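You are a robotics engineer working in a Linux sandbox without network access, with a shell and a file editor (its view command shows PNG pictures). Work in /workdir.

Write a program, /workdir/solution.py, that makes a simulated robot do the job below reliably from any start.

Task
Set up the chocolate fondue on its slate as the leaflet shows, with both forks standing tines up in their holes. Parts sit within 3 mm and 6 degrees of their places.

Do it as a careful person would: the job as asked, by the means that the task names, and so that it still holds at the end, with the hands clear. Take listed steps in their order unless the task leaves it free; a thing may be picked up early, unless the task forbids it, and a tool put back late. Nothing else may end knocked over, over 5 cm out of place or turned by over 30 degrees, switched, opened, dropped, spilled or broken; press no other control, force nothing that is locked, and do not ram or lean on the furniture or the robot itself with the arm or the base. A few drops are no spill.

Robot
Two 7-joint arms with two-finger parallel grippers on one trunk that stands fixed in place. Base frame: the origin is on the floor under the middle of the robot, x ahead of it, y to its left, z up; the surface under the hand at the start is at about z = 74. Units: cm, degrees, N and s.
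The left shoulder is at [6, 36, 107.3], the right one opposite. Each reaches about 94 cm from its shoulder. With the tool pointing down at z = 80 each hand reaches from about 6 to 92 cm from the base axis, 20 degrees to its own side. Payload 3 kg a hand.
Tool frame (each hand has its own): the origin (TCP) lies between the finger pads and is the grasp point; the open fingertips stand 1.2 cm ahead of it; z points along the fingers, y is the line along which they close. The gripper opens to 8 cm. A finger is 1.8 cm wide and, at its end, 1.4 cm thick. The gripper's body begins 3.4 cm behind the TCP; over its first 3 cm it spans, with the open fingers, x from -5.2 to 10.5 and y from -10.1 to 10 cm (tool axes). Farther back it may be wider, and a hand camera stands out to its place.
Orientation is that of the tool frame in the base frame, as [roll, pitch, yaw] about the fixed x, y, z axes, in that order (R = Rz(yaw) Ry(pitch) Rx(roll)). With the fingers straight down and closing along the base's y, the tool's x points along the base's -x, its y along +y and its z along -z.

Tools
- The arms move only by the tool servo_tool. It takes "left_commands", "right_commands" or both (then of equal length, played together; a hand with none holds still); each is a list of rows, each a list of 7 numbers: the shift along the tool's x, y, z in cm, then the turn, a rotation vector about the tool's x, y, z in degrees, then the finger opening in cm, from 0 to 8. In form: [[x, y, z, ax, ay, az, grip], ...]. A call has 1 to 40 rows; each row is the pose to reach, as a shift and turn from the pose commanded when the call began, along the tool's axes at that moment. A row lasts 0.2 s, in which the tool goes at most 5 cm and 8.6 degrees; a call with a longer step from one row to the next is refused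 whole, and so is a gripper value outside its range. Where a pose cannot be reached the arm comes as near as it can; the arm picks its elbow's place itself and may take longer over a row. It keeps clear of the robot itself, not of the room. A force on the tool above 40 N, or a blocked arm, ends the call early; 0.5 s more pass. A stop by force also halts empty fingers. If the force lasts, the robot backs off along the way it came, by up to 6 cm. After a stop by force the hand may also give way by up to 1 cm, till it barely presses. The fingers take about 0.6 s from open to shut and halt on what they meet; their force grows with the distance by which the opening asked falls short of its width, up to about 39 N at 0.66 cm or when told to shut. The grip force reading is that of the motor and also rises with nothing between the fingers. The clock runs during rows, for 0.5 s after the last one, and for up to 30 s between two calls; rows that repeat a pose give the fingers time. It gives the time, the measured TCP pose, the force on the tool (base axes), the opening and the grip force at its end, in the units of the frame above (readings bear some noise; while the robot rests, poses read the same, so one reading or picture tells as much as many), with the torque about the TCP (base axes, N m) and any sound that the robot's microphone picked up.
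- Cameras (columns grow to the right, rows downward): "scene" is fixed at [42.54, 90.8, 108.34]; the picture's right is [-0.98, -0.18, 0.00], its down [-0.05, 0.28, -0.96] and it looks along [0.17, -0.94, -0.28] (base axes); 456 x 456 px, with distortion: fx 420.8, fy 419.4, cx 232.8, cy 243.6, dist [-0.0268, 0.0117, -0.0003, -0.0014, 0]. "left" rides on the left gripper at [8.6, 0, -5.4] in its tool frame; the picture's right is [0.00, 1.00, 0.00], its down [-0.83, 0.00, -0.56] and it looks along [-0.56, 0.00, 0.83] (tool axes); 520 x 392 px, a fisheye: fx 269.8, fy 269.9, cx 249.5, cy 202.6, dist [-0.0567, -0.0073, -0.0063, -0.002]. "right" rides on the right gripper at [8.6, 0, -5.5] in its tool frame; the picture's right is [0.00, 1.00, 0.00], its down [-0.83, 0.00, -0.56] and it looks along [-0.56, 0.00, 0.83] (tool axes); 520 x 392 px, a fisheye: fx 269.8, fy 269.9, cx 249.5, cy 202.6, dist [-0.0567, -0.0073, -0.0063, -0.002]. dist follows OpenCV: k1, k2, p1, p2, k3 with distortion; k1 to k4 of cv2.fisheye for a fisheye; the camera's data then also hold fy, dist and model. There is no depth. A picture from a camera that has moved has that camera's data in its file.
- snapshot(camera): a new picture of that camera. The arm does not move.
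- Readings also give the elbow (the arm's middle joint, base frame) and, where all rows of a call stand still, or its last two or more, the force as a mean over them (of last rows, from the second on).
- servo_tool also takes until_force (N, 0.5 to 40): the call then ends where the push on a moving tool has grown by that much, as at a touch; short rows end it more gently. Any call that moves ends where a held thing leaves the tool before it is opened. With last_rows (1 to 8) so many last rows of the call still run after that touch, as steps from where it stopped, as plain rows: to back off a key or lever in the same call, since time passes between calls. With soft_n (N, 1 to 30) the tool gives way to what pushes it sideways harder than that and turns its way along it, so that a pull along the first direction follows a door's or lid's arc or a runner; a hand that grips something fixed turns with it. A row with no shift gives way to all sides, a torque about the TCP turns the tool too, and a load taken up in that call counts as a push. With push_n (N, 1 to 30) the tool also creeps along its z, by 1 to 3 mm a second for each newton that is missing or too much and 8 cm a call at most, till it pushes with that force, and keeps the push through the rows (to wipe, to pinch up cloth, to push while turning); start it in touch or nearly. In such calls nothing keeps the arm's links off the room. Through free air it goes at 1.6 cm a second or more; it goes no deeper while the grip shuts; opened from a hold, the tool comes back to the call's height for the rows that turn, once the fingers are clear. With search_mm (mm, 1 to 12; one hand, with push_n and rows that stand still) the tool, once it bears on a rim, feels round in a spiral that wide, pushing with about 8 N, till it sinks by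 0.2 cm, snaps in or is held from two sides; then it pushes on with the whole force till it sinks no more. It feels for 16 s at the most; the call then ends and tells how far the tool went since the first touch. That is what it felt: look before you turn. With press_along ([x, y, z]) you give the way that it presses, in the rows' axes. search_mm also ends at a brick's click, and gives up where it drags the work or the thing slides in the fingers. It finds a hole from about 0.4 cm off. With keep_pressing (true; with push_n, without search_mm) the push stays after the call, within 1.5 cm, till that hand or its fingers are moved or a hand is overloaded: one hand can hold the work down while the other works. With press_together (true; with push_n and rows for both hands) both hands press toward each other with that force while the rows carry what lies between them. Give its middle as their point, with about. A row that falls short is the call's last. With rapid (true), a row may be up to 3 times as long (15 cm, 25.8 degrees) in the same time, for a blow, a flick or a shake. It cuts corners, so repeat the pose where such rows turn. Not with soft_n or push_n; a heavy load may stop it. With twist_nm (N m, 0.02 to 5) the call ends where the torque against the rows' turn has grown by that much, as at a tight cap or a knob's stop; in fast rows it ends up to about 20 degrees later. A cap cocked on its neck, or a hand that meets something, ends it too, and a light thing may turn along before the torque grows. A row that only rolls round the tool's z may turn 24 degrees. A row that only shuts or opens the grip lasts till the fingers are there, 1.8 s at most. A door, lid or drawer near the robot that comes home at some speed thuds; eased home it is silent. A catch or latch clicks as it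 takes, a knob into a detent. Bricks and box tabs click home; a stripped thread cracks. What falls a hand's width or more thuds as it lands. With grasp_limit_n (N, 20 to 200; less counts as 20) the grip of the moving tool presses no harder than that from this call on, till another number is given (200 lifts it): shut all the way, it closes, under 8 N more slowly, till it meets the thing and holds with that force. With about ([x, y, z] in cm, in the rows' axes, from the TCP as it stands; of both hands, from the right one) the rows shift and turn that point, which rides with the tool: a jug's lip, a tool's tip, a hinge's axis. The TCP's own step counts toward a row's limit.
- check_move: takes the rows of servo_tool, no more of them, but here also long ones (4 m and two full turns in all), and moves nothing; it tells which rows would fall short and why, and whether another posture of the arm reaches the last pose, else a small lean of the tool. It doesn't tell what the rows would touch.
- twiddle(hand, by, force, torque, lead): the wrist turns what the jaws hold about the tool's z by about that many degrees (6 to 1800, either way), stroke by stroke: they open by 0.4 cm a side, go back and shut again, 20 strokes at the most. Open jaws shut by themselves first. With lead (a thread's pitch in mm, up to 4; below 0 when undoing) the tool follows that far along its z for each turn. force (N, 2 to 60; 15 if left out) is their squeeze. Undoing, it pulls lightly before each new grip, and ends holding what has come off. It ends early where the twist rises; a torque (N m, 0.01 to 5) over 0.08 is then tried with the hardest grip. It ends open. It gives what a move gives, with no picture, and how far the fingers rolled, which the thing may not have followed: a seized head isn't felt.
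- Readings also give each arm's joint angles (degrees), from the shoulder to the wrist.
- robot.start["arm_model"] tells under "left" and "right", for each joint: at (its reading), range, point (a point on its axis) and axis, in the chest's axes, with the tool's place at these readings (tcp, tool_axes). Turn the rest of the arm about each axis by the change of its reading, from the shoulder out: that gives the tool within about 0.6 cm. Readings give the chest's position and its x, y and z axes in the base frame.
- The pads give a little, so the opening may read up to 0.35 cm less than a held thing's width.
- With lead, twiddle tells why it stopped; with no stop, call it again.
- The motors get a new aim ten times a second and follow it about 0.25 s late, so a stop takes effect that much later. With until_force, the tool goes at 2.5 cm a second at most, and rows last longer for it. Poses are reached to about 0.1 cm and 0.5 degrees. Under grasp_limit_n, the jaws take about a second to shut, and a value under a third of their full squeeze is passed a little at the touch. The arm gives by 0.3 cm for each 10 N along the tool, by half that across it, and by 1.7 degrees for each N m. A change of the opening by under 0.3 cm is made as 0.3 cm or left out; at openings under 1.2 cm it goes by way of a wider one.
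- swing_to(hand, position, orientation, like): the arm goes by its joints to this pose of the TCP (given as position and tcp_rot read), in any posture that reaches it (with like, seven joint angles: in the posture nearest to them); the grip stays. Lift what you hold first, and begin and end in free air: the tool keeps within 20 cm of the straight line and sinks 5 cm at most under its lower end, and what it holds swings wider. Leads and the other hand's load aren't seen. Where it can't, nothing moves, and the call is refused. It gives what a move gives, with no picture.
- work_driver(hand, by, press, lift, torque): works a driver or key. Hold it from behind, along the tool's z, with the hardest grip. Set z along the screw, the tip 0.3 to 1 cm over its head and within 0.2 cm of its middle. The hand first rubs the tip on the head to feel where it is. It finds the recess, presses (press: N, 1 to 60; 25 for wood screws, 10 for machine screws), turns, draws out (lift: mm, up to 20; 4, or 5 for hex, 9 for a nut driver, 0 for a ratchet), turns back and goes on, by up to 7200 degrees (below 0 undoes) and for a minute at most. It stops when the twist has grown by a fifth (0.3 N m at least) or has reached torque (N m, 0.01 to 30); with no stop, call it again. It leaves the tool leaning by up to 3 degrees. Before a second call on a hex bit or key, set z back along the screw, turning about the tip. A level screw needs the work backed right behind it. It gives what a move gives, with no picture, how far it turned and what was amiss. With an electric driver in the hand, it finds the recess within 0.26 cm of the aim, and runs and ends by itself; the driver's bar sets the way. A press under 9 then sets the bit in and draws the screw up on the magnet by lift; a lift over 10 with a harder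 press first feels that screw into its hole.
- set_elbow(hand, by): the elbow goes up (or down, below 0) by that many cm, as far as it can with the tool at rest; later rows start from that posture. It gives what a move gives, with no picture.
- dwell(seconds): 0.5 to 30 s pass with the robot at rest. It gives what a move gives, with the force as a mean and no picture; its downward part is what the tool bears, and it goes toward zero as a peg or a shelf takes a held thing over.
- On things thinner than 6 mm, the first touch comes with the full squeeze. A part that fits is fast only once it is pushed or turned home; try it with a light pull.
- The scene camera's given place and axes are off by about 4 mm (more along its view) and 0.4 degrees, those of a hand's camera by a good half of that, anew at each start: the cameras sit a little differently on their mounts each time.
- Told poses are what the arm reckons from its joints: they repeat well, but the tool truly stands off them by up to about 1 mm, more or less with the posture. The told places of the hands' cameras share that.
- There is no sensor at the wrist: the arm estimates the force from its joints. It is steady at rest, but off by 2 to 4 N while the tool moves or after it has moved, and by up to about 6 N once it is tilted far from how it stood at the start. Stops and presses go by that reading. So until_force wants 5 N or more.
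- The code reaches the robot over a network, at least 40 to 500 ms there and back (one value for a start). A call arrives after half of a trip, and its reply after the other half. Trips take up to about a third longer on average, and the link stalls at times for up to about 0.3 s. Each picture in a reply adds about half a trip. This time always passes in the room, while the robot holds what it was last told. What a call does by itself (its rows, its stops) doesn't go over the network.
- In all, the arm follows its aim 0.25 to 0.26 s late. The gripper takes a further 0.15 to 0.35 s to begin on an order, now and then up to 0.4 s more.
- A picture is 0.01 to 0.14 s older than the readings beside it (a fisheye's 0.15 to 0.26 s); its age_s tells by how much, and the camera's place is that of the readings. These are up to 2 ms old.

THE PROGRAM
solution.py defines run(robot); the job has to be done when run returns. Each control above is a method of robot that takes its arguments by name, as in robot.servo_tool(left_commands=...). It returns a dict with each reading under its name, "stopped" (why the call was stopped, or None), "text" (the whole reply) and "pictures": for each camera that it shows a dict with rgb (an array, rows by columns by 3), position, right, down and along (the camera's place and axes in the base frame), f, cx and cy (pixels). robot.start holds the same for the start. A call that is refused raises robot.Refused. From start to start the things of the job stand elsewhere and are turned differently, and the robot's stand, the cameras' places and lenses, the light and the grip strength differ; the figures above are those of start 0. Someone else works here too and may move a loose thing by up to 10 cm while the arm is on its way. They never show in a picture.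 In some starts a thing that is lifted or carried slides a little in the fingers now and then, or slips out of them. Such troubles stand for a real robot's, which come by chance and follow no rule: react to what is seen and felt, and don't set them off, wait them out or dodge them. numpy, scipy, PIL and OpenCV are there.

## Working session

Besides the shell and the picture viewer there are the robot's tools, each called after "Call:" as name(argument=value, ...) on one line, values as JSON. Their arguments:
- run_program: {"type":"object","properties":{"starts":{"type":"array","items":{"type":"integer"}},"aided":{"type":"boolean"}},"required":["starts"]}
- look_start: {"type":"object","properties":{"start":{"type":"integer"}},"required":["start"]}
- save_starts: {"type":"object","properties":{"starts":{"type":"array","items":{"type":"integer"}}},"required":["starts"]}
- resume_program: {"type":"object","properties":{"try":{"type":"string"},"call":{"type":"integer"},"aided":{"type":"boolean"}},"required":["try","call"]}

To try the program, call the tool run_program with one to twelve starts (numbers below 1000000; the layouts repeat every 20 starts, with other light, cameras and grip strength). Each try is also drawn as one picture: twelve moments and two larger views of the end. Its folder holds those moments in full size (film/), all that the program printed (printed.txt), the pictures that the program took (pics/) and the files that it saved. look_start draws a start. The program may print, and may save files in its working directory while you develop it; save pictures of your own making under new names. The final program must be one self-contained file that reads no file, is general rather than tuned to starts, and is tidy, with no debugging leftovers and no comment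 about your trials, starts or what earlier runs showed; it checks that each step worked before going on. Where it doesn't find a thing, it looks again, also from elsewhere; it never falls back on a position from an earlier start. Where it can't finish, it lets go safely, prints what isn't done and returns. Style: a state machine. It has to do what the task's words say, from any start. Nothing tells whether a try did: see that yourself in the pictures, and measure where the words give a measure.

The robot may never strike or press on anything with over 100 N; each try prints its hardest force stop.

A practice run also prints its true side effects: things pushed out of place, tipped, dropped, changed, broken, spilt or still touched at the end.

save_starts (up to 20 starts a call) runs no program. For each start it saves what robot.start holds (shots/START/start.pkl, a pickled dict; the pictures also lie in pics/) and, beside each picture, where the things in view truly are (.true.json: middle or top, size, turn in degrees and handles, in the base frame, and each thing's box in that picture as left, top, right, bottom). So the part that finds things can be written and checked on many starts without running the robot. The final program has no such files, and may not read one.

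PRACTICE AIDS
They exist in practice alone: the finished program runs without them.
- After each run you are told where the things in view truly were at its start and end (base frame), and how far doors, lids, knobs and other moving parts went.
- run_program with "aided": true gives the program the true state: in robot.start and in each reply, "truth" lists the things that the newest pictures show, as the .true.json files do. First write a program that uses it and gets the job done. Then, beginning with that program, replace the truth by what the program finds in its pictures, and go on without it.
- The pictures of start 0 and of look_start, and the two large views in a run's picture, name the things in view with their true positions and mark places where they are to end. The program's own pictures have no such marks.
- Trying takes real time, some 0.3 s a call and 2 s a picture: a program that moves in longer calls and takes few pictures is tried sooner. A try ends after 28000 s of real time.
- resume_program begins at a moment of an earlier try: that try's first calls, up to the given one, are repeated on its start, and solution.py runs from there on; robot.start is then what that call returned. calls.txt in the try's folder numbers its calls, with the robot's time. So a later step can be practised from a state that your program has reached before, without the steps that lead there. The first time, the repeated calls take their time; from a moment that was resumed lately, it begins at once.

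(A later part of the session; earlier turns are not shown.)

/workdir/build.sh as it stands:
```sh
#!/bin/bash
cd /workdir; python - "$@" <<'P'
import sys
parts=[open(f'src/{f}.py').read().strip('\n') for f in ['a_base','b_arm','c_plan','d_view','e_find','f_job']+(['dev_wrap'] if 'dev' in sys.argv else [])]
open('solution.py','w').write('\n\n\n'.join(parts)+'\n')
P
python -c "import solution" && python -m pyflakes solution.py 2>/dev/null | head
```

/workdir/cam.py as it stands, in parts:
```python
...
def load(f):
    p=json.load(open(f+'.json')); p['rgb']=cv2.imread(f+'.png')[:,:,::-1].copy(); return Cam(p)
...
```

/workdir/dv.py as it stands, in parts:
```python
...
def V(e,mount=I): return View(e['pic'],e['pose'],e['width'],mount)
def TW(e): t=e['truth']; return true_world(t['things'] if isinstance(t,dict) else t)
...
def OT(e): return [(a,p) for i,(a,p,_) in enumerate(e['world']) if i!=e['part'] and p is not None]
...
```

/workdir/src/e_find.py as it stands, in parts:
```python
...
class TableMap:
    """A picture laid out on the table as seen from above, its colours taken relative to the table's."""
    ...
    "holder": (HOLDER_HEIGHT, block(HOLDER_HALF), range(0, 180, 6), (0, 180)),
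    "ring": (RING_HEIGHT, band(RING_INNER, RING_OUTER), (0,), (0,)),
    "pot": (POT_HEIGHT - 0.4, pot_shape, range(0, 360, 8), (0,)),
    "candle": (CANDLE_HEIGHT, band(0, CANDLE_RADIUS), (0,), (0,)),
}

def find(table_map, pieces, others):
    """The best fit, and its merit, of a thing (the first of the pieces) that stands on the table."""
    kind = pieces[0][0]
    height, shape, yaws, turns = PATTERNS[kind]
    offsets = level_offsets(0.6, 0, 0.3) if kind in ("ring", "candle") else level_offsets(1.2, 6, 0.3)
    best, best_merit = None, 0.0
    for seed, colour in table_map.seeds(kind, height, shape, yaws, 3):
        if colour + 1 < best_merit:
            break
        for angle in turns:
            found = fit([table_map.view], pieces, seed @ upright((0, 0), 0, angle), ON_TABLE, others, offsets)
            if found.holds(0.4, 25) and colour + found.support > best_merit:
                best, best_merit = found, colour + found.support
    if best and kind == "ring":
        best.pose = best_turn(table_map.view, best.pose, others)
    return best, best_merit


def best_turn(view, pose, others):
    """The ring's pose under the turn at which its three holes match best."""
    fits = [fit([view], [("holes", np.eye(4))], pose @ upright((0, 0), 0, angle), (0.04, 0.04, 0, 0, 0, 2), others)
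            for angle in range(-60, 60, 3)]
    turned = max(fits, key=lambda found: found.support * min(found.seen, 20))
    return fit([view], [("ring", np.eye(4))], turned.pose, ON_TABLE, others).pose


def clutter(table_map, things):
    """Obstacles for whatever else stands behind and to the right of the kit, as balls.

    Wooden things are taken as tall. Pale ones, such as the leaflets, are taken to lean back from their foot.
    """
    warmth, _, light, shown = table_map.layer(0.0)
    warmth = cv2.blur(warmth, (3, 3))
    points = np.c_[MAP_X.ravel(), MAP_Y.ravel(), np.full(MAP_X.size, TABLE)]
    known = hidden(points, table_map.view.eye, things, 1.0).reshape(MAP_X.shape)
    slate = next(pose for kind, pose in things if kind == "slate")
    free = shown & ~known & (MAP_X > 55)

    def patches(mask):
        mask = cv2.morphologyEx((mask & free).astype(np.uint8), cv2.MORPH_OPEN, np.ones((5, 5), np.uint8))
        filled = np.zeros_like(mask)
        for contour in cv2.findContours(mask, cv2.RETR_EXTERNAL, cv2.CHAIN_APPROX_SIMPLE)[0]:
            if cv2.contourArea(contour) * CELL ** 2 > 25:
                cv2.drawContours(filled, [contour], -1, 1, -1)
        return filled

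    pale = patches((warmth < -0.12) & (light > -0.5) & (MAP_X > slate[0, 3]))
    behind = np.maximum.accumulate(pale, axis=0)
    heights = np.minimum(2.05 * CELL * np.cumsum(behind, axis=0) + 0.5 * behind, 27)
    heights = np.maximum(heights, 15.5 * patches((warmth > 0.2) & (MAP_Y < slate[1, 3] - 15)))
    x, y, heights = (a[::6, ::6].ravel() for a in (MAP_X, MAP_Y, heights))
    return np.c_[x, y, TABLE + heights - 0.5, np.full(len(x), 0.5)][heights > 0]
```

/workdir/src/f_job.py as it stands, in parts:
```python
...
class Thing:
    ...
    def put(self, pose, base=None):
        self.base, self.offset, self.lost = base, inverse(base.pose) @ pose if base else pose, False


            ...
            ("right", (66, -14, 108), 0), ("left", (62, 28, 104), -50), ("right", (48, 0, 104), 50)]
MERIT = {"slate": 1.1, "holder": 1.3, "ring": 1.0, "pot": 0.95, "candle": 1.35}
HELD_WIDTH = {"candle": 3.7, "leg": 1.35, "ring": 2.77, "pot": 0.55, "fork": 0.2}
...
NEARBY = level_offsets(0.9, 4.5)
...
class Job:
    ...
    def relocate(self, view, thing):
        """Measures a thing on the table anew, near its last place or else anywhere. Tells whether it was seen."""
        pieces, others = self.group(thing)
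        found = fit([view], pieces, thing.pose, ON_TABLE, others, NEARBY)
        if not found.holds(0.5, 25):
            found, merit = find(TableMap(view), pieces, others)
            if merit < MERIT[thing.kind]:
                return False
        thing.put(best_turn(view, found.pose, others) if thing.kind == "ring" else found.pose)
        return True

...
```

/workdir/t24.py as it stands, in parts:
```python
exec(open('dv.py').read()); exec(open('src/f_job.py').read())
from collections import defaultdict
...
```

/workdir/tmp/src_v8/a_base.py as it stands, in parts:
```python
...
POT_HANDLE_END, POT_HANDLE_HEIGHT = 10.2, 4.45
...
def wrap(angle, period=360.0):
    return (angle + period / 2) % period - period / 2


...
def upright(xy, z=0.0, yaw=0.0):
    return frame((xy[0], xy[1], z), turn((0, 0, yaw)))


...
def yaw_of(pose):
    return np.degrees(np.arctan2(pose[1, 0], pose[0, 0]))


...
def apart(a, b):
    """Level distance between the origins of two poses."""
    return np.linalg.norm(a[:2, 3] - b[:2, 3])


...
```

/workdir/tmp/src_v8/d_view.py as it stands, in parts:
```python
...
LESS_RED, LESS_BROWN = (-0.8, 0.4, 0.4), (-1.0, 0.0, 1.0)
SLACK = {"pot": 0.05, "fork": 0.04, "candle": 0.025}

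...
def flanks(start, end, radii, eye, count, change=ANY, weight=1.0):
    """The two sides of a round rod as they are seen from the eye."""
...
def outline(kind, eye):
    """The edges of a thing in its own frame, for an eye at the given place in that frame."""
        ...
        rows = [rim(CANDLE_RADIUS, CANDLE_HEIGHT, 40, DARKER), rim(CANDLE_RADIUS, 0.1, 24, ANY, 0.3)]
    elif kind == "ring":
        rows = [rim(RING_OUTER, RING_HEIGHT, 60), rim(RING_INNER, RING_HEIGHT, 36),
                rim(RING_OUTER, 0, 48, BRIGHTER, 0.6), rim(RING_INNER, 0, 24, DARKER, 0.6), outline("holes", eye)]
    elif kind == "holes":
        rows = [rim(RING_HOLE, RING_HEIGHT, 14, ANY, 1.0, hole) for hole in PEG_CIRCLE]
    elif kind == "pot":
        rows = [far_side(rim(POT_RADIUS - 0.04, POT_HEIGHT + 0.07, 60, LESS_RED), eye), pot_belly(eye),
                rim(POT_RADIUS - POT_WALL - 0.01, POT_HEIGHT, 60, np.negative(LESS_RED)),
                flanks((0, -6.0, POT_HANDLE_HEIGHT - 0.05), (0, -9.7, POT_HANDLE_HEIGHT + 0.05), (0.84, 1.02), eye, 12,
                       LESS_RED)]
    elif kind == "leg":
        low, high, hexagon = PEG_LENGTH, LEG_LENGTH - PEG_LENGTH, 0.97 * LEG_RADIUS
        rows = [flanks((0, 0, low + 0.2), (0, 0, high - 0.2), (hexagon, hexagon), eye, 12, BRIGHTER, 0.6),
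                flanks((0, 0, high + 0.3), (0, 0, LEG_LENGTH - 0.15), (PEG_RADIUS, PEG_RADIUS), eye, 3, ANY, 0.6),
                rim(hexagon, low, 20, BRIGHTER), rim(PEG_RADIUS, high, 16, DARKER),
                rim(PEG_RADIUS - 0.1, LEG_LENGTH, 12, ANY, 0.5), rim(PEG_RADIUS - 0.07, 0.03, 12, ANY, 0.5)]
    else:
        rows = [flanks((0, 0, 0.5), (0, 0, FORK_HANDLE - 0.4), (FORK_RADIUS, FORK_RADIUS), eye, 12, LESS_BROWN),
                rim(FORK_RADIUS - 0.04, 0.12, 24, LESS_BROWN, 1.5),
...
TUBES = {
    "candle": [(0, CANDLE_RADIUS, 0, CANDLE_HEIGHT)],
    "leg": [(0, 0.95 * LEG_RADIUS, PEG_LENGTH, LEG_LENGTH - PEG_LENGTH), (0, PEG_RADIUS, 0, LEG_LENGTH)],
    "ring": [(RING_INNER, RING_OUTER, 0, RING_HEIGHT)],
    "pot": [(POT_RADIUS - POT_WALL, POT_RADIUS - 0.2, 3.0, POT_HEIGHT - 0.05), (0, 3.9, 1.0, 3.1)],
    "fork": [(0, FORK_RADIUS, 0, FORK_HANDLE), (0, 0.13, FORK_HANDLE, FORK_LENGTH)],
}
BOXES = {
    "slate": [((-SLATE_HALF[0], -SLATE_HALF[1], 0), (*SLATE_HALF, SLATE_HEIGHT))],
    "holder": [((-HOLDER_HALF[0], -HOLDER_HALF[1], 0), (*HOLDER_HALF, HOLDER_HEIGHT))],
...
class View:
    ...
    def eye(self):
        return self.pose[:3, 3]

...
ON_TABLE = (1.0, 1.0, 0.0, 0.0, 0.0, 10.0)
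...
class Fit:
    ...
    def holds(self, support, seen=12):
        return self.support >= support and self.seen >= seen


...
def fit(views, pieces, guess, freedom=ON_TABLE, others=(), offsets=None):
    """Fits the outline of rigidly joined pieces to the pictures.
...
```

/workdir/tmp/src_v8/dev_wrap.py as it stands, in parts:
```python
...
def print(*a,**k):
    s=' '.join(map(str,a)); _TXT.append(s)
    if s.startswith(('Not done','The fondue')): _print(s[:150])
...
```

```bash
cd /workdir && python - <<'E'
p='src/e_find.py'; s=open(p).read()
a=s.index('def best_turn'); b=s.index('def clutter')
s=s[:a]+'''def best_turn(view, kind, pose, others):
    """The pose of the ring or the pot under the turn at which its holes or its handle match best, if they are seen."""
    if kind not in MARKS:
        return pose
    mark, period = MARKS[kind]
    fits = [fit([view], [(mark, np.eye(4))], pose @ upright((0, 0), 0, angle), (0.04, 0.04, 0, 0, 0, 2), others)
            for angle in range(-period // 2, period // 2, 3)]
    turned = max(fits, key=lambda found: found.support * min(found.seen, 20))
    return fit([view], [(kind, np.eye(4))], turned.pose, ON_TABLE, others).pose if turned.holds(0.4) else pose


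'''+s[b:]
s=s.replace('''    if best and kind == "ring":
        best.pose = best_turn(table_map.view, best.pose, others)
''','''    if best:
        best.pose = best_turn(table_map.view, kind, best.pose, others)
''')
s=s.replace('''(0,), (0,)),
}
''','''(0,), (0,)),
}
MARKS = {"ring": ("holes", 120), "pot": ("handle", 360)}
''')
open(p,'w').write(s)
p='src/d_view.py'; s=open(p).read()
s=s.replace('''np.negative(LESS_RED)),
                flanks((0, -6.0, POT_HANDLE_HEIGHT - 0.05), (0, -9.7, POT_HANDLE_HEIGHT + 0.05), (0.84, 1.02), eye, 12,
                       LESS_RED)]
''','''np.negative(LESS_RED)), outline("handle", eye)]
    elif kind == "handle":
        rows = [flanks((0, -6.0, POT_HANDLE_HEIGHT - 0.05), (0, -9.7, POT_HANDLE_HEIGHT + 0.05), (0.84, 1.02), eye, 12,
                       LESS_RED)]
''')
s=s.replace('SLACK = {"pot": 0.05,','SLACK = {"pot": 0.05, "handle": 0.05,')
s=s.replace('''}
BOXES = {''','''}
TUBES["handle"] = TUBES["pot"]
BOXES = {''')
open(p,'w').write(s)
p='src/f_job.py'; s=open(p).read()
s=s.replace('thing.put(best_turn(view, found.pose, others) if thing.kind == "ring" else found.pose)','thing.put(best_turn(view, thing.kind, found.pose, others))')
open(p,'w').write(s)
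E
cat > t25.py <<'E'
exec(open('dv.py').read()); exec(open('src/f_job.py').read())
import sys,glob
def TT(e): t=e['truth']; return (t['things'] if isinstance(t,dict) else t) or []
for d in sorted(sum([glob.glob(f'runs/{a}*') for a in sys.argv[1:]],[])):
    L=pickle.load(open(d+'/log.pkl','rb')); out=[]
    for k,e in enumerate(L):
        if e['kind']=='pot' and e['tag'] in('approach','check') or e['tag']=='look_around':
            tr=[t for t in TT(e) if t['name'].endswith('pot')]
            v=V(e,I if e['mount'] is None else e['mount'])
            if e['tag']=='look_around':
                f,m=find(TableMap(v),[('pot',I)],[]); P=TW(e).get('pot')
                out.append(f'[{k} m{m:.2f}'+(f' s{f.support:.2f}' if f else '')+(f' d{apart(P,f.pose):.1f} {wrap(yaw_of(P)-yaw_of(f.pose)):.0f}' if f and P is not None else '')+']'); continue
            P=fit([v],[('pot',I)],TW(e)['pot'],ON_TABLE,OT(e),NEARBY).pose; A=np.arange(-180,180,3)
            fs=[fit([v],[('handle',I)],P@upright((0,0),0,a),(.04,.04,0,0,0,2),OT(e)) for a in A]
            sc=np.array([q.support*min(1,q.seen/20) for q in fs]); b=sc.argmax(); far=np.abs(A)>15
            out.append('%d: %.0f %.2f/%d vs %.2f|'%(k,wrap(yaw_of(fs[b].pose)-tr[0]['yaw']),sc[~far].max(),fs[60].seen,sc[far].max()))
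    print(d[-3:],*out)
E
python t25.py 008; python t9.py 2>&1 | tail -20 | cut -d'|' -f3,4
```

```text
101 [0 m1.16 s0.68 d0.6 1] [1 m1.00 s0.57 d1.1 -3] 50: -0 0.83/24 vs 0.02| 51: -0 0.86/21 vs 0.08| 52: 0 0.45/15 vs 0.15| 57: 0 0.55/22 vs 0.38|
103 [0 m1.06 s0.59 d1.2 1] [1 m1.06 s0.63 d0.7 3] 53: -0 1.00/24 vs 0.01| 54: -1 0.95/20 vs 0.28| [55 m0.96 s0.57 d0.8 2] [56 m1.02 s0.61 d0.7 3] 58: -0 1.00/24 vs 0.06| 59: -1 1.00/24 vs 0.32| 60: -0 0.98/24 vs 0.29| 65: -1 0.62/24 vs 0.34|
104 [0 m1.27 s0.71 d0.2 -2] [1 m1.06 s0.59 d0.4 -2] 64: -0 0.79/24 vs 0.02| 65: 1 0.89/22 vs 0.16| 66: -0 0.62/13 vs 0.24| 71: -0 0.94/19 vs 0.41|
105 [0 m1.12 s0.62 d0.2 0] [1 m1.01 s0.60 d0.2 1] 57: -0 1.00/24 vs 0.01| 58: -0 0.97/23 vs 0.19| 59: -0 0.80/18 vs 0.11| 64: -1 0.67/23 vs 0.18|
106 [0 m1.11 s0.60 d0.3 2] [1 m1.05 s0.64 d0.2 4] 50: -0 1.00/24 vs 0.01| 51: -0 0.98/23 vs 0.18| 52: -0 0.95/20 vs 0.10| 57: -1 0.54/24 vs 0.18|
107 [0 m1.30 s0.64 d0.1 -2] [1 m0.98 s0.54 d0.3 1] 52: -1 1.00/24 vs 0.07| 53: -0 1.00/24 vs 0.14| 54: 0 0.70/14 vs 0.30| 59: -1 1.00/24 vs 0.18|
108 [0 m1.15 s0.61 d0.3 1] [1 m0.90 s0.52 d0.5 2] 66: 0 1.00/24 vs 0.03| 67: 0 0.96/24 vs 0.17| 68: -0 0.86/22 vs 0.26| 73: 0 0.96/24 vs 0.41|
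109 [0 m1.15 s0.65 d0.1 -2] [1 m0.87 s0.48 d0.7 -1] 50: -1 0.50/24 vs 0.07| 51: 0 1.00/24 vs 0.16| 52: 0 1.00/24 vs 0.15| 57: -0 1.00/24 vs 0.21|
 po 1.2 0.9 | ri 1.5 1.1[X1,7] 
 po 1.2 0.9 | ri 1.7 1.7 
 po 1.4 0.9 | ri -- 1.3[X0,-16] 
 po 1.0 0.9 | ri 1.5[X1,-24] 1.0[X2,18] 
 po 1.3 0.9 | ri 1.4 1.5 
 po 1.0 0.8 | ri 1.5 1.1[X1,15] 
 po 0.9 1.0[X1,-5] | ri 1.0 1.3[X2,-10] 
 po 1.3 0.9[X1,-179] | ri 1.5 -- 
 po 1.6 0.9 | ri 1.6 1.5 
 po 1.2 0.9 | ri 1.5 -- 
 po 1.2 1.0 | ri 1.6 1.7 
 po 1.2 1.0 | ri 1.7 1.3 
 po 1.3 -- | ri 1.4 1.5 
 po 1.4 -- | ri 1.5 -- 
 po 1.3 0.9 | ri 1.5 1.6 
 po 1.3 0.8 | ri 1.5 1.6 
 po 1.1 1.0[X1,3] | ri 1.4 1.6 
 po 1.2 0.9[X1,165] | ri 1.4 -- 
 po 1.1 -- | ri 1.4 1.5 
 po 1.0 1.0 | ri 1.5 -- 
```

```bash
cd /workdir && python - <<'E'
p='src/e_find.py'; s=open(p).read()
a=s.index('    fits = [fit([view], [(mark'); b=s.index('    return fit([view], [(kind, np.eye(4))], turned.pose')
s=s[:a]+'''    fits = {angle: fit([view], [(mark, np.eye(4))], pose @ upright((0, 0), 0, angle), (0.04, 0.04, 0, 0, 0, 2), others)
            for angle in range(-period // 2, period // 2, 3)}
    turned = fits[max(fits, key=lambda angle: fits[angle].support * min(fits[angle].seen / 20, 1) + 0.15 * (angle == 0))]
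'''+s[b:]
open(p,'w').write(s)
E
sed -i 's/"pot": 0.95, "candle": 1.35/"pot": 0.8, "candle": 1.35/' src/f_job.py; ./build.sh dev
```

```text
(no output)
```

Call:
run_program(starts=[110,111,112,113,114,115,116,117,118,119,120,122], aided=true)

```text
start 110: the program ran to its end; ended at 201 s after 101 calls; force stops 0; side effects: none; picture: runs/009_start110/film.png
truly, at the start (base frame, cm): fondue slate middle [71.9, 1.0, 75.0], turned 179.0 degrees; warmer leg middle [75.8, -11.4, 79.6], turned -86.0 degrees; warmer leg middle [76.1, -17.0, 79.6], turned -86.0 degrees; warmer leg middle [70.5, -14.5, 79.6], turned -86.0 degrees; fondue fork middle [81.3, -11.0, 83.3], turned -86.0 degrees; fondue fork middle [81.6, -16.6, 83.3], turned -86.0 degrees; warmer candle middle [54.3, 0.9, 74.9], turned -166.0 degrees; warmer ring middle [54.0, 18.3, 74.5], turned 99.0 degrees; fondue pot middle [72.6, 16.7, 76.9], turned -93.0 degrees; grooved post middle [71.0, -47.4, 82.1], turned 90.0 degrees; fork holder middle [76.0, -14.2, 75.3], turned -86.0 degrees; grooved post middle [76.0, -43.4, 82.1], turned 180.0 degrees
truly, at the end (base frame, cm): fondue slate middle [71.9, 1.0, 75.0], turned 179.0 degrees; warmer leg middle [75.8, -11.4, 79.6], turned -86.0 degrees; warmer leg middle [76.1, -17.0, 79.6], turned -86.0 degrees; warmer leg middle [70.5, -14.5, 79.6], turned -86.0 degrees; fondue fork middle [81.3, -11.0, 83.3], turned -86.0 degrees; fondue fork middle [81.6, -16.6, 83.3], turned -86.0 degrees; warmer candle middle [54.3, 0.9, 74.9], turned -166.0 degrees; warmer ring middle [54.0, 18.3, 74.5], turned 99.0 degrees; fondue pot middle [72.6, 16.7, 76.9], turned -93.0 degrees; grooved post middle [71.0, -47.4, 82.1],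 turned 90.0 degrees
Not done: candle, leg 1, leg 2, leg 3, ring, pot, fork 1, fork 2 (the candle doesn't go into its seat).

start 111: the program ran to its end; ended at 399 s after 219 calls; force stops 0; side effects: none; picture: runs/009_start111/film.png
truly, at the start (base frame, cm): fondue slate middle [68.7, -2.4, 75.0], turned 26.0 degrees; warmer leg middle [55.7, -27.6, 79.6], turned -69.0 degrees; warmer leg middle [57.7, -32.8, 79.6], turned -69.0 degrees; warmer leg middle [51.5, -32.2, 79.6], turned -69.0 degrees; fondue fork middle [60.8, -25.6, 83.3], turned -69.0 degrees; fondue fork middle [62.8, -30.8, 83.3], turned -69.0 degrees; warmer candle middle [48.1, -5.5, 74.9], turned 1.0 degrees; warmer ring middle [48.1, 10.0, 74.5], turned -5.0 degrees; fondue pot middle [75.1, 16.7, 76.9], turned 89.0 degrees; grooved post middle [71.0, -48.4, 82.1], turned 180.0 degrees; grooved post middle [66.0, -52.4, 82.1], turned 90.0 degrees; fork holder middle [56.7, -30.2, 75.3], turned -69.0 degrees; grooved post middle [76.0, -52.4, 82.1], turned 90.0 degrees; grooved post middle [81.0, -48.4, 82.1], turned 90.0 degrees; post holder middle [73.5, -50.4, 75.2], turned -90.0 degrees; lamp roof middle [83.5, -37.2, 77.3], turned -92.0 degrees
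truly, at the end (base frame, cm): fondue slate middle [68.7, -2.4, 75.0], turned 26.0 degrees; warmer leg middle [61.5, -5.9, 79.0], turned -139.0 degrees; warmer leg middle [69.4, -6.5, 79.0], turned -79.0 degrees; warmer leg middle [65.9, 0.7, 79.0], turned -34.0 degrees; fondue fork middle [74.7, 4.4, 82.7], turned -155.0 degrees; fondue fork middle [77.7, -1.9, 82.7], turned -155.0 degrees; warmer candle middle [65.6, -3.9, 76.3], turned 29.0 degrees; warmer ring middle [65.6, -3.9, 82.5], turned -94.0 degrees; fondue pot middle [66.7, -6.3, 85.2], turned 25.0 degrees; fork holder middle [56.7, -30.2, 75.3], turned -69.0 degrees; grooved post middle [66.0, -52.4, 82.1], turned 90.0 degrees; grooved post middle [71.0, -48.4, 82.1], turned 180.0 degrees
The fondue is set up.

start 112: the program ran to its end; ended at 114 s after 61 calls; force stops 0; side effects: none; picture: runs/009_start112/film.png
truly, at the start (base frame, cm): fondue slate middle [73.4, 14.0, 75.0], turned 175.0 degrees; warmer leg middle [61.2, -8.1, 79.6], turned -101.0 degrees; warmer leg middle [60.1, -13.6, 79.6], turned -101.0 degrees; warmer leg middle [55.3, -9.8, 79.6], turned -101.0 degrees; fondue fork middle [66.6, -9.1, 83.3], turned -101.0 degrees; fondue fork middle [65.5, -14.6, 83.3], turned -101.0 degrees; warmer candle middle [57.1, -0.2, 74.9], turned 55.0 degrees; warmer ring middle [53.0, 25.1, 74.5], turned -86.0 degrees; fondue pot middle [73.4, 35.1, 76.9], turned 121.0 degrees; grooved post middle [71.0, -32.4, 82.1], turned 90.0 degrees; grooved post middle [76.0, -28.4, 82.1], turned 180.0 degrees; grooved post middle [81.0, -32.4, 82.1], turned 90.0 degrees; fork holder middle [60.7, -10.8, 75.3], turned -101.0 degrees; grooved post middle [86.0,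 -28.4, 82.1], turned 90.0 degrees; post holder middle [78.5, -30.4, 75.2], turned -90.0 degrees; chimney cap middle [68.3, -41.8, 75.0], turned -90.0 degrees
truly, at the end (base frame, cm): fondue slate middle [73.4, 14.0, 75.0], turned 175.0 degrees; warmer leg middle [61.2, -8.1, 79.6], turned -101.0 degrees; warmer leg middle [60.1, -13.6, 79.6], turned -101.0 degrees; warmer leg middle [59.5, 4.7, 77.9], turned -110.0 degrees; fondue fork middle [66.6, -9.1, 83.3], turned -101.0 degrees; fondue fork middle [65.5, -14.6, 83.3], turned -101.0 degrees; warmer candle middle [76.9, 13.7, 76.3], turned 93.0 degrees; warmer ring middle [53.0, 25.1, 74.5], turned -86.0 degrees; fondue pot middle [73.4, 35.1, 76.9], turned 121.0 degrees; grooved post middle [71.0, -32.4, 82.1], turned 90.0 degrees; chimney cap middle [68.3, -41.8, 75.0], turned -90.0 degrees; grooved post middle [76.0, -28.4, 82.1], turned 180.0 degrees
Not done: leg 1, leg 2, leg 3, ring, pot, fork 1, fork 2 (stopped in row 13 (left hand): the held thing left the tool; the commanded pose is now the m

start 113: the program ran to its end; ended at 437 s after 234 calls; force stops 0; side effects: none; picture: runs/009_start113/film.png
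truly, at the start (base frame, cm): fondue slate middle [60.6, 11.6, 75.0], turned -25.0 degrees; warmer leg middle [65.2, -5.0, 79.6], turned -96.0 degrees; warmer leg middle [64.6, -10.5, 79.6], turned -96.0 degrees; warmer leg middle [59.4, -7.2, 79.6], turned -96.0 degrees; fondue fork middle [70.7, -5.6, 83.3], turned -96.0 degrees; fondue fork middle [70.0, -11.2, 83.3], turned -96.0 degrees; warmer candle middle [43.7, 7.3, 74.9], turned -5.0 degrees; warmer ring middle [51.9, 34.0, 74.5], turned 25.0 degrees; fondue pot middle [72.8, 32.8, 76.9], turned 96.0 degrees; grooved post middle [66.0, -32.4, 82.1], turned 90.0 degrees; grooved post middle [71.0, -28.4, 82.1], turned 180.0 degrees; grooved post middle [76.0, -32.4, 82.1], turned 90.0 degrees; fork holder middle [64.9, -7.8, 75.3], turned -96.0 degrees; grooved post middle [81.0, -28.4, 82.1], turned 90.0 degrees; post holder middle [73.5, -30.4, 75.2], turned -90.0 degrees; chimney cap middle [63.3, -41.8, 75.0], turned -90.0 degrees
truly, at the end (base frame, cm): fondue slate middle [60.6, 11.6, 75.0], turned -25.0 degrees; warmer leg middle [53.2, 15.0, 79.0], turned 35.0 degrees; warmer leg middle [57.8, 8.5, 79.0], turned -55.0 degrees; warmer leg middle [61.1, 15.7, 79.0], turned -38.0 degrees; fondue fork middle [69.6, 11.3, 82.7], turned -25.0 degrees; fondue fork middle [66.6, 4.9, 82.7], turned 155.0 degrees; warmer candle middle [57.4, 13.0, 76.3], turned -2.0 degrees; warmer ring middle [57.4, 13.1, 82.5], turned -25.0 degrees; fondue pot middle [56.4, 10.6, 85.2], turned -25.0 degrees; grooved post middle [66.0, -32.4, 82.1], turned 90.0 degrees; chimney cap middle [63.3, -41.8, 75.0], turned -90.0 degrees; grooved post middle [71.0, -28.4, 82.1], turned 180.0 degrees; grooved post middle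 [76.0, -32.4, 82.1], turned 90.0 degrees
The fondue is set up.

start 114: the program ran to its end; ended at 149 s after 99 calls; force stops 0; side effects: none; picture: runs/009_start114/film.png
truly, at the start (base frame, cm): fondue slate middle [63.2, -4.9, 75.0], turned 162.0 degrees; warmer leg middle [66.3, -20.3, 79.6], turned -79.0 degrees; warmer leg middle [67.4, -25.8, 79.6], turned -79.0 degrees; warmer leg middle [61.4, -24.1, 79.6], turned -79.0 degrees; fondue fork middle [71.7, -19.3, 83.3], turned -79.0 degrees; fondue fork middle [72.8, -24.8, 83.3], turned -79.0 degrees; warmer candle middle [49.3, -25.3, 74.9], turned 134.0 degrees; warmer ring middle [49.5, 19.2, 74.5], turned 96.0 degrees; fondue pot middle [70.7, 14.7, 76.9], turned -100.0 degrees; fork holder middle [66.8, -23.1, 75.3], turned -79.0 degrees; grooved post middle [66.0, -52.4, 82.1], turned 90.0 degrees; grooved post middle [71.0, -48.4, 82.1], turned 180.0 degrees; fondue leaflet middle [93.5, -2.2, 87.3], turned -90.0 degrees
truly, at the end (base frame, cm): fondue slate middle [63.2, -4.9, 75.0], turned 162.0 degrees; warmer leg middle [66.3, -20.3, 79.6], turned -79.0 degrees; warmer leg middle [67.4, -25.8, 79.6], turned -79.0 degrees; warmer leg middle [61.4, -24.1, 79.6], turned -79.0 degrees; fondue fork middle [71.7, -19.3, 83.3], turned -79.0 degrees; fondue fork middle [72.8, -24.8, 83.3], turned -79.0 degrees; warmer candle middle [46.1, -30.7, 74.9], turned 138.0 degrees; warmer ring middle [49.5, 19.2, 74.5], turned 96.0 degrees; fondue pot middle [70.7, 14.7, 76.9], turned -100.0 degrees; grooved post middle [66.0, -52.4, 82.1], turned 90.0 degrees; grooved post middle [71.0, -48.4, 82.1], turned 180.0 degrees; fork holder middle [66.8, -23.1, 75.3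], turned -79.0 degrees
Not done: candle, leg 1, leg 2, leg 3, ring, pot, fork 1, fork 2 (the arm falls short of its aim).

start 115: the program ran to its end; ended at 358 s after 161 calls; force stops 0; side effects: none; picture: runs/009_start115/film.png
truly, at the start (base frame, cm): fondue slate middle [67.5, -2.7, 75.0], turned -90.0 degrees; warmer leg middle [61.0, -19.4, 79.6], turned -78.0 degrees; warmer leg middle [62.2, -24.9, 79.6], turned -78.0 degrees; warmer leg middle [56.2, -23.3, 79.6], turned -78.0 degrees; fondue fork middle [66.4, -18.2, 83.3], turned -78.0 degrees; fondue fork middle [67.6, -23.7, 83.3], turned -78.0 degrees; warmer candle middle [80.1, -13.2, 74.9], turned -64.0 degrees; warmer ring middle [51.8, 6.5, 74.5], turned 86.0 degrees; fondue pot middle [73.9, 19.7, 76.9], turned 43.0 degrees; grooved post middle [71.0, -47.4, 82.1], turned 90.0 degrees; grooved post middle [76.0, -43.4, 82.1], turned 180.0 degrees; fork holder middle [61.6, -22.2, 75.3], turned -78.0 degrees; grooved post middle [81.0, -47.4, 82.1], turned 90.0 degrees; grooved post middle [86.0, -43.4, 82.1], turned 90.0 degrees; post holder middle [78.5, -45.4, 75.2], turned -90.0 degrees; chimney cap middle [68.3, -56.8, 75.0], turned -90.0 degrees
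truly, at the end (base frame, cm): fondue slate middle [67.5, -2.7, 75.0], turned -90.0 degrees; warmer leg middle [67.6, 5.4, 79.0], turned -135.0 degrees; warmer leg middle [63.6, -1.4, 79.0], turned -45.0 degrees; warmer leg middle [71.5, -1.5, 79.0], turned -47.0 degrees; fondue fork middle [66.3, -18.2, 83.3], turned -78.0 degrees; fondue fork middle [67.5, -23.7, 83.3], turned -78.0 degrees; warmer candle middle [67.6, 0.8, 76.3], turned -110.0 degrees; warmer ring middle [67.5, 0.8, 82.5], turned 150.0 degrees; fondue pot middle [73.9, 19.7, 76.9], turned 43.0 degrees; fork holder middle [61.6, -22.2, 75.3], turned -78.0 degrees; grooved post middle [71.0, -47.4, 82.1], turned 90.0 degrees
Not done: ring, pot, fork 1, fork 2 (not found: ring).

start 116: the program ran to its end; ended at 427 s after 226 calls; force stops 0; side effects: none; picture: runs/009_start116/film.png
truly, at the start (base frame, cm): fondue slate middle [71.2, 0.4, 75.0], turned -89.0 degrees; warmer leg middle [61.1, -17.2, 79.6], turned -74.0 degrees; warmer leg middle [62.6, -22.6, 79.6], turned -74.0 degrees; warmer leg middle [56.5, -21.4, 79.6], turned -74.0 degrees; fondue fork middle [66.4, -15.7, 83.3], turned -74.0 degrees; fondue fork middle [67.9, -21.1, 83.3], turned -74.0 degrees; warmer candle middle [54.7, 7.7, 74.9], turned -127.0 degrees; warmer ring middle [55.0, 24.5, 74.5], turned 21.0 degrees; fondue pot middle [74.0, 25.9, 76.9], turned 19.0 degrees; fork holder middle [61.8, -19.9, 75.3], turned -74.0 degrees; grooved post middle [71.0, -42.4, 82.1], turned 90.0 degrees; grooved post middle [76.0, -38.4, 82.1], turned 180.0 degrees; grooved post middle [81.0, -42.4, 82.1], turned 90.0 degrees; chimney cap middle [68.3, -51.8, 75.0], turned -90.0 degrees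; post holder middle [78.5, -40.4, 75.2], turned -90.0 degrees
truly, at the end (base frame, cm): fondue slate middle [71.2, 0.4, 75.0], turned -89.0 degrees; warmer leg middle [71.1, 8.5, 79.0], turned -104.0 degrees; warmer leg middle [67.2, 1.6, 79.0], turned -165.0 degrees; warmer leg middle [75.2, 1.7, 79.0], turned -121.0 degrees; fondue fork middle [74.8, -7.8, 82.7], turned -89.0 degrees; fondue fork middle [67.8, -7.9, 82.7], turned -90.0 degrees; warmer candle middle [71.2, 4.0, 76.3], turned -110.0 degrees; warmer ring middle [71.2, 3.9, 82.5], turned 31.0 degrees; fondue pot middle [68.5, 3.9, 85.2], turned -88.0 degrees; grooved post middle [71.0, -42.4, 82.1], turned 90.0 degrees; fork holder middle [61.8, -19.8, 75.3], turned -75.0 degrees; grooved post middle [76.0, -38.4, 82.1], turned 180.0 degrees
The fondue is set up.

start 117: the program ran to its end; ended at 385 s after 187 calls; force stops 0; side effects: none; picture: runs/009_start117/film.png
truly, at the start (base frame, cm): fondue slate middle [71.2, -2.8, 75.0], turned 67.0 degrees; warmer leg middle [65.3, -23.0, 79.6], turned -68.0 degrees; warmer leg middle [67.4, -28.1, 79.6], turned -68.0 degrees; warmer leg middle [61.3, -27.6, 79.6], turned -68.0 degrees; fondue fork middle [70.4, -20.9, 83.3], turned -68.0 degrees; fondue fork middle [72.5, -26.1, 83.3], turned -68.0 degrees; warmer candle middle [55.6, -10.0, 74.9], turned 156.0 degrees; warmer ring middle [53.6, 18.6, 74.5], turned -87.0 degrees; fondue pot middle [76.5, 21.8, 76.9], turned 143.0 degrees; fork holder middle [66.4, -25.5, 75.3], turned -68.0 degrees; grooved post middle [71.0, -47.4, 82.1], turned 90.0 degrees; grooved post middle [76.0, -43.4, 82.1], turned 180.0 degrees; grooved post middle [81.0, -47.4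, 82.1], turned 90.0 degrees; grooved post middle [86.0, -43.4, 82.1], turned 90.0 degrees; post holder middle [78.5, -45.4, 75.2], turned -90.0 degrees; chimney cap middle [68.3, -56.8, 75.0], turned -90.0 degrees
truly, at the end (base frame, cm): fondue slate middle [71.2, -2.8, 75.0], turned 67.0 degrees; warmer leg middle [74.4, -5.5, 79.0], turned -8.0 degrees; warmer leg middle [68.0, -10.3, 79.0], turned -54.0 degrees; warmer leg middle [67.1, -2.3, 79.0], turned -38.0 degrees; fondue fork middle [70.4, -20.9, 83.3], turned -68.0 degrees; fondue fork middle [72.5, -26.1, 83.3], turned -68.0 degrees; warmer candle middle [69.8, -6.0, 76.3], turned 135.0 degrees; warmer ring middle [69.8, -5.9, 82.8], turned -174.0 degrees; fondue pot middle [76.5, 21.8, 76.9], turned 143.0 degrees; grooved post middle [71.0, -47.4, 82.1], turned 90.0 degrees; fork holder middle [66.4, -25.6, 75.3], turned -68.0 degrees
Not done: ring, pot, fork 1, fork 2 (not found: ring).

start 118: the program ran to its end; ended at 430 s after 211 calls; force stops 0; side effects: none; picture: runs/009_start118/film.png
truly, at the start (base frame, cm): fondue slate middle [65.5, -4.6, 75.0], turned 44.0 degrees; warmer leg middle [59.3, -22.5, 79.6], turned -108.0 degrees; warmer leg middle [57.5, -27.8, 79.6], turned -108.0 degrees; warmer leg middle [53.2, -23.4, 79.6], turned -108.0 degrees; fondue fork middle [64.5, -24.2, 83.3], turned -108.0 degrees; fondue fork middle [62.8, -29.5, 83.3], turned -108.0 degrees; warmer candle middle [45.5, -1.6, 74.9], turned 5.0 degrees; warmer ring middle [51.0, 15.6, 74.5], turned 176.0 degrees; fondue pot middle [68.1, 16.7, 76.9], turned -74.0 degrees; fork holder middle [58.4, -25.1, 75.3], turned -108.0 degrees; grooved post middle [66.0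, -52.4, 82.1], turned 90.0 degrees; grooved post middle [71.0, -48.4, 82.1], turned 180.0 degrees; fondue leaflet middle [94.1, -2.4, 87.3], turned -89.0 degrees; grooved post middle [76.0, -52.4, 82.1], turned 90.0 degrees; grooved post middle [81.0, -48.4, 82.1], turned 90.0 degrees; post holder middle [73.5, -50.4, 75.2], turned -90.0 degrees
truly, at the end (base frame, cm): fondue slate middle [65.5, -4.6, 75.0], turned 44.0 degrees; warmer leg middle [59.7, -10.3, 79.0], turned -106.0 degrees; warmer leg middle [67.5, -8.3, 79.0], turned 179.0 degrees; warmer leg middle [61.9, -2.6, 79.0], turned -136.0 degrees; fondue fork middle [69.0, 3.7, 82.7], turned -137.0 degrees; fondue fork middle [73.9, -1.4, 82.7], turned -136.0 degrees; warmer candle middle [63.1, -7.1, 76.3], turned 3.0 degrees; warmer ring middle [63.1, -7.1, 82.5], turned 164.0 degrees; fondue pot middle [64.9, -9.1, 85.2], turned 43.0 degrees; fork holder middle [58.4, -25.1, 75.3], turned -108.0 degrees; grooved post middle [66.0, -52.4, 82.1], turned 90.0 degrees; grooved post middle [71.0, -48.4, 82.1], turned 180.0 degrees
The fondue is set up.

start 119: the program ran to its end; ended at 378 s after 213 calls; force stops 0; side effects: none; picture: runs/009_start119/film.png
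truly, at the start (base frame, cm): fondue slate middle [66.2, 10.8, 75.0], turned -88.0 degrees; warmer leg middle [72.3, -6.9, 79.6], turned -83.0 degrees; warmer leg middle [72.9, -12.4, 79.6], turned -83.0 degrees; warmer leg middle [67.1, -10.3, 79.6], turned -83.0 degrees; fondue fork middle [77.7, -6.2, 83.3], turned -83.0 degrees; fondue fork middle [78.4, -11.7, 83.3], turned -83.0 degrees; warmer candle middle [57.2, -4.5, 74.9], turned -175.0 degrees; warmer ring middle [59.3, 32.4, 74.5], turned 93.0 degrees; fondue pot middle [77.7, 33.8, 76.9], turned -84.0 degrees; amber pane middle [74.1, -56.3, 80.8], turned -90.0 degrees; chimney cap middle [68.3, -41.8, 75.0], turned -90.0 degrees
truly, at the end (base frame, cm): fondue slate middle [66.2, 10.8, 75.0], turned -88.0 degrees; warmer leg middle [66.0, 18.9, 79.0], turned -134.0 degrees; warmer leg middle [62.2, 11.9, 79.0], turned -73.0 degrees; warmer leg middle [70.2, 12.1, 79.0], turned -120.0 degrees; fondue fork middle [63.0, 2.4, 82.7], turned -88.0 degrees; fondue fork middle [70.0, 2.6, 82.7], turned -88.0 degrees; warmer candle middle [66.2, 14.3, 76.3], turned 151.0 degrees; warmer ring middle [66.2, 14.3, 82.5], turned 32.0 degrees; fondue pot middle [63.6, 14.2, 85.2], turned -88.0 degrees; grooved post middle [71.0, -32.4, 82.1], turned 90.0 degrees; chimney cap middle [68.3, -41.8, 75.0], turned -90.0 degrees; grooved post middle [76.0, -28.4, 82.1], turned 180.0 degrees
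The fondue is set up.

start 120: the program ran to its end; ended at 395 s after 235 calls; force stops 0; side effects: none; picture: runs/009_start120/film.png
truly, at the start (base frame, cm): fondue slate middle [69.2, 9.4, 75.0], turned -32.0 degrees; warmer leg middle [60.9, -7.2, 79.6], turned -75.0 degrees; warmer leg middle [62.3, -12.6, 79.6], turned -75.0 degrees; warmer leg middle [56.3, -11.3, 79.6], turned -75.0 degrees; fondue fork middle [66.3, -5.8, 83.3], turned -75.0 degrees; fondue fork middle [67.7, -11.3, 83.3], turned -75.0 degrees; warmer candle middle [47.4, 6.8, 74.9], turned 64.0 degrees; warmer ring middle [51.9, 32.3, 74.5], turned -15.0 degrees; fondue pot middle [70.8, 29.6, 76.9], turned 97.0 degrees; grooved post middle [71.0, -33.4, 82.1], turned 180.0 degrees; grooved post middle [66.0, -37.4, 82.1], turned 90.0 degrees; fork holder middle [61.6, -9.9, 75.3], turned -75.0 degrees; grooved post middle [76.0, -37.4, 82.1], turned 90.0 degrees; grooved post middle [81.0, -33.4, 82.1], turned 90.0 degrees; post holder middle [73.5, -35.4, 75.2], turned -90.0 degrees; lamp roof middle [83.5, -22.2, 77.3], turned -92.0 degrees
truly, at the end (base frame, cm): fondue slate middle [69.2, 9.4, 75.0], turned -32.0 degrees; warmer leg middle [62.4, 13.7, 79.0], turned -152.0 degrees; warmer leg middle [66.1, 6.6, 79.0], turned 178.0 degrees; fondue fork middle [74.4, 2.0, 82.7], turned -32.0 degrees; fondue fork middle [78.1, 7.9, 82.7], turned -33.0 degrees; warmer candle middle [66.3, 11.2, 76.3], turned 60.0 degrees; warmer ring middle [66.3, 11.3, 82.5], turned -32.0 degrees; fondue pot middle [64.9, 9.1, 85.2], turned -33.0 degrees; grooved post middle [66.0, -37.4, 82.1], turned 90.0 degrees; grooved post middle [71.0, -33.4, 82.1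], turned 180.0 degrees; chimney cap middle [63.3, -46.8, 75.0], turned -90.0 degrees; grooved post middle [76.0, -37.4, 82.1], turned 90.0 degrees
The fondue is set up.

start 122: the program ran to its end; ended at 361 s after 205 calls; force stops 0; side effects: none; picture: runs/009_start122/film.png
truly, at the start (base frame, cm): fondue slate middle [65.0, 0.8, 75.0], turned -79.0 degrees; warmer leg middle [63.7, -17.6, 79.6], turned -106.0 degrees; warmer leg middle [62.2, -23.0, 79.6], turned -106.0 degrees; warmer leg middle [57.7, -18.8, 79.6], turned -106.0 degrees; fondue fork middle [69.0, -19.2, 83.3], turned -106.0 degrees; fondue fork middle [67.4, -24.5, 83.3], turned -106.0 degrees; warmer candle middle [50.7, -8.4, 74.9], turned 14.0 degrees; warmer ring middle [50.7, 24.4, 74.5], turned -112.0 degrees; fondue pot middle [70.3, 21.9, 76.9], turned -175.0 degrees; fork holder middle [62.9, -20.3, 75.3], turned -106.0 degrees; grooved post middle [66.0, -42.4, 82.1], turned 90.0 degrees; grooved post middle [71.0, -38.4, 82.1], turned 180.0 degrees; grooved post middle [76.0, -42.4, 82.1], turned 90.0 degrees; grooved post middle [81.0, -38.4, 82.1], turned 90.0 degrees; post holder middle [73.5, -40.4, 75.2], turned -90.0 degrees; fondue leaflet middle [92.8, 6.4, 87.3], turned -89.0 degrees
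truly, at the end (base frame, cm): fondue slate middle [65.0, 0.8, 75.0], turned -79.0 degrees; warmer leg middle [63.5, 8.8, 79.0], turned -154.0 degrees; warmer leg middle [60.8, 1.2, 79.0], turned 146.0 degrees; warmer leg middle [68.7, 2.7, 79.0], turned -125.0 degrees; fondue fork middle [70.0, -6.7, 82.7], turned -79.0 degrees; fondue fork middle [63.1, -8.0, 82.7], turned -79.0 degrees; warmer candle middle [64.3, 4.3, 76.3], turned 27.0 degrees; warmer ring middle [64.4, 4.3, 82.5], turned -79.0 degrees; fondue pot middle [61.7, 3.8, 85.2], turned -79.0 degrees; grooved post middle [66.0, -42.4, 82.1], turned 90.0 degrees; grooved post middle [71.0, -38.4, 82.1], turned 180.0 degrees; fork holder middle [62.9, -20.3, 75.3], turned -106.0 degrees; chimney cap middle [63.3, -51.8, 75.0], turned -90.0 degrees; grooved post middle [76.0, -42.4, 82.1], turned 90.0 degrees
The fondue is set up.
```

```bash
cd /workdir && python an.py 009 | cut -c1-190 | head -120
```

```text
== runs/009_start110 22 pics; lowers 19
    look_around  t0.0 | cpu 5.0
    insert candle t80.6 | lower False [-0.01  0.01  0.87] -> [-0.01  0.04 -0.95] [-1.1, 0.8, -0.4]
    insert candle t80.6 | lower False [-0.01  0.04 -0.95] -> [-0.01  0.04 -0.95] [-1.1, 0.8, -0.4]
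    insert candle t93.5 | lower False [-0.02 -0.    0.86] -> [-0.    0.02 -0.96] [0.0, -0.5, -0.8]
    insert candle t93.5 | lower False [-0.    0.02 -0.96] -> [-0.    0.02 -0.96] [0.0, -0.5, -0.8]
    insert candle t100.8 | lower False [0.08 0.04 0.78] -> [ 0.09  0.02 -1.  ] [0.0, 0.3, 0.5]
    insert candle t100.8 | lower False [ 0.09  0.02 -1.  ] -> [ 0.09  0.02 -1.  ] [0.0, 0.3, 0.5]
    insert candle t113.9 | lower False [-0.12 -0.    0.85] -> [-0.1  -0.05 -0.95] [-0.2, -0.1, -0.1]
    insert candle t113.9 | lower False [-0.1  -0.05 -0.95] -> [-0.1  -0.05 -0.95] [-0.2, -0.1, -0.1]
    insert candle t124.1 | lower False [0.02 0.1  0.9 ] -> [-0.02  0.16 -0.92] [-0.5, -1.0, -0.2]
    insert candle t124.1 | lower False [-0.02  0.16 -0.92] -> [-0.02  0.16 -0.92] [-0.5, -1.0, -0.2]
    insert candle t131.4 | lower False [ 0.06 -0.03  0.87] -> [ 0.04 -0.03 -0.85] [-0.4, 1.2, 0.4]
    insert candle t131.4 | lower False [ 0.04 -0.03 -0.85] -> [ 0.08 -0.02 -1.07] [0.5, 0.9, 0.4]
    insert candle t145.6 | lower False [ 0.02 -0.02  0.87] -> [-0.    0.01 -0.85] [-0.5, -0.4, -0.2]
    insert candle t145.6 | lower False [-0.    0.01 -0.85] -> [ 0.    0.   -1.13] [0.3, 0.1, 0.6]
    insert candle t159.8 | lower False [ 0.15 -0.01  0.85] -> [ 0.16 -0.   -0.9 ] [1.4, 0.2, 0.0]
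    insert candle t159.8 | lower False [ 0.16 -0.   -0.9 ] -> [ 0.16  0.   -1.13] [0.4, -0.1, 0.8]
    insert candle t173.8 | lower False [-0.16 -0.03  0.87] -> [-0.16  0.   -0.91] [0.3, 0.2, -1.9]
    insert candle t173.8 | lower False [-0.16  0.   -0.91] -> [-0.16  0.   -0.91] [0.3, 0.2, -1.9]
    give_up candle t184.2 | lower False [-15.59 -14.09   0.64] -> [-15.53 -14.09  -1.93] [0.6, 1.4, -0.2]
    park candle t195.6 | Not done: candle, leg 1, leg 2, leg 3, ring, pot, fork 1, fork 2 (the candle doesn't go into its seat).
== runs/009_start111 65 pics; lowers 8
    insert fork 2 t384.3 | lower True [-0.01  0.06  1.56] -> [ 0.04  0.02 -0.54] [-0.9, -0.2, 0.7]
== runs/009_start112 22 pics; lowers 1
    carry leg 1 t101.6 | STOP stopped in row 13 (left hand): the held thing left the tool; the commanded pose is now the measured one
    carry leg 1 t101.6 | SETBACK stopped in row 13 (left hand): the held thing left the tool; the commanded pose is now the measured on
    park leg 1 t111.0 | Not done: leg 1, leg 2, leg 3, ring, pot, fork 1, fork 2 (stopped in row 13 (left hand): the held thing left t
== runs/009_start113 72 pics; lowers 8
    look_around  t0.0 | cpu 5.0
    carry ring t241.5 | STOP stopped in row 5 (left hand): the held thing left the tool; the commanded pose is now the measured one
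    carry ring t241.5 | SETBACK stopped in row 5 (left hand): the held thing left the tool; the commanded pose is now the measured one
== runs/009_start114 13 pics; lowers 0
    look_around  t0.0 | cpu 5.1
    approach candle t41.3 | SETBACK stopped in row 5 (left hand): the force on the tool changed by as much as was asked (hand on the other
    approach candle t55.2 | SETBACK the candle isn't where it was
    approach candle t74.7 | SETBACK the arm falls short of its aim
    approach candle t89.3 | SETBACK the arm falls short of its aim
    approach candle t94.3 | SETBACK the arm falls short of its aim
    approach candle t99.3 | SETBACK the arm falls short of its aim
    approach candle t104.3 | SETBACK the arm falls short of its aim
    approach candle t109.4 | SETBACK the arm falls short of its aim
    approach candle t114.4 | SETBACK the arm falls short of its aim
    approach candle t119.4 | SETBACK the arm falls short of its aim
    approach candle t124.4 | SETBACK the arm falls short of its aim
    approach candle t129.4 | SETBACK the arm falls short of its aim
    approach candle t134.5 | SETBACK the arm falls short of its aim
    approach candle t139.5 | SETBACK the arm falls short of its aim
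    park candle t144.5 | Not done: candle, leg 1, leg 2, leg 3, ring, pot, fork 1, fork 2 (the arm falls short of its aim).
== runs/009_start115 50 pics; lowers 5
    insert leg 1 t138.2 | lower True [0.12 0.06 1.14] -> [0.07 0.03 0.8 ] [0.5, 2.9, -0.1]
    insert ring t308.3 | STOP stopped in row 1 (right hand): the held thing left the tool; the commanded pose is now the measured one
    insert ring t308.3 | SETBACK stopped in row 1 (right hand): the held thing left the tool; the commanded pose is now the measured on
    park ring t353.0 | Not done: ring, pot, fork 1, fork 2 (not found: ring).
    [41] align ring true offset in tool [-0.14  0.17  0.51] tilt 2 w 2.81
== runs/009_start116 65 pics; lowers 8
    look_around  t0.0 | cpu 5.1
    approach ring t220.9 | SETBACK the arm falls short of its aim
    approach ring t234.5 | SETBACK the arm falls short of its aim
== runs/009_start117 53 pics; lowers 12
    insert leg 1 t128.7 | lower True [-0.01  0.03  1.09] -> [0.01 0.07 0.75] [-2.0, 1.6, -2.7]
    insert leg 3 t234.6 | lower True [ 0.02 -0.03  1.1 ] -> [ 0.01 -0.01  0.76] [0.4, 3.2, -3.7]
    insert ring t295.7 | lower True [-0.07 -0.02  1.17] -> [-0.01  0.01  0.87] [-1.5, 2.9, -1.2]
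    insert ring t295.7 | lower True [-0.01  0.01  0.87] -> [ 0.07 -0.04  0.84] [-1.8, 2.2, -4.4]
    insert ring t312.4 | lower True [-0.04 -0.01  1.17] -> [-0.02  0.03  0.86] [-0.6, 2.7, -1.5]
    insert ring t312.4 | lower True [-0.02  0.03  0.86] -> [ 0.04 -0.04  0.84] [-2.6, 2.6, -3.3]
    insert ring t320.8 | lower True [ 0.14 -0.07  1.13] -> [ 0.14 -0.03  0.56] [0.0, 3.1, -3.8]
    check ring t339.8 | SETBACK the ring isn't where it was
    park ring t380.6 | Not done: ring, pot, fork 1, fork 2 (not found: ring).
== runs/009_start118 65 pics; lowers 11
    look_around  t0.0 | cpu 5.1
    insert leg 2 t154.2 | lower True [0.   0.01 1.14] -> [0.01 0.   0.76] [-1.6, 0.5, -1.4]
    insert fork 1 t356.3 | lower True [0.09 0.05 1.68] -> [0.14 0.06 1.41] [0.8, 2.2, 1.8]
    insert fork 1 t356.3 | lower False [0.14 0.06 1.41] -> [ 0.32 -0.   -0.22] [-1.0, 1.4, 12.2]
    [57] align fork true offset in tool [-0.11 -0.08 -0.24] tilt 1 w 0.21
== runs/009_start119 66 pics; lowers 9
    look_around  t0.0 | cpu 5.2
    approach candle t43.4 | SETBACK the candle has moved
    insert leg 3 t203.3 | lower True [ 0.05 -0.02  1.19] -> [ 0.04 -0.01  0.83] [-0.6, -1.7, -0.8]
== runs/009_start120 66 pics; lowers 13
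    insert candle t67.3 | lower True [0.03 0.08 0.79] -> [0.06 0.05 0.49] [-0.4, 0.8, 0.8]
    insert fork 1 t320.2 | lower True [0.05 0.02 1.69] -> [0.01 0.03 1.28] [-0.5, 0.2, 0.9]
    insert fork 1 t320.2 | lower False [0.01 0.03 1.28] -> [ 0.15  0.04 -0.01] [-2.4, 0.4, 14.7]
    insert fork 2 t365.1 | lower True [0.07 0.05 1.63] -> [0.08 0.02 1.4 ] [0.4, -1.6, -0.1]
    insert fork 2 t365.1 | lower True [0.08 0.02 1.4 ] -> [0.14 0.04 1.36] [0.8, 0.1, 0.3]
    [26] align leg true offset in tool [ 0.25  0.04 -0.01] tilt 0 w 1.4
== runs/009_start122 64 pics; lowers 8
```

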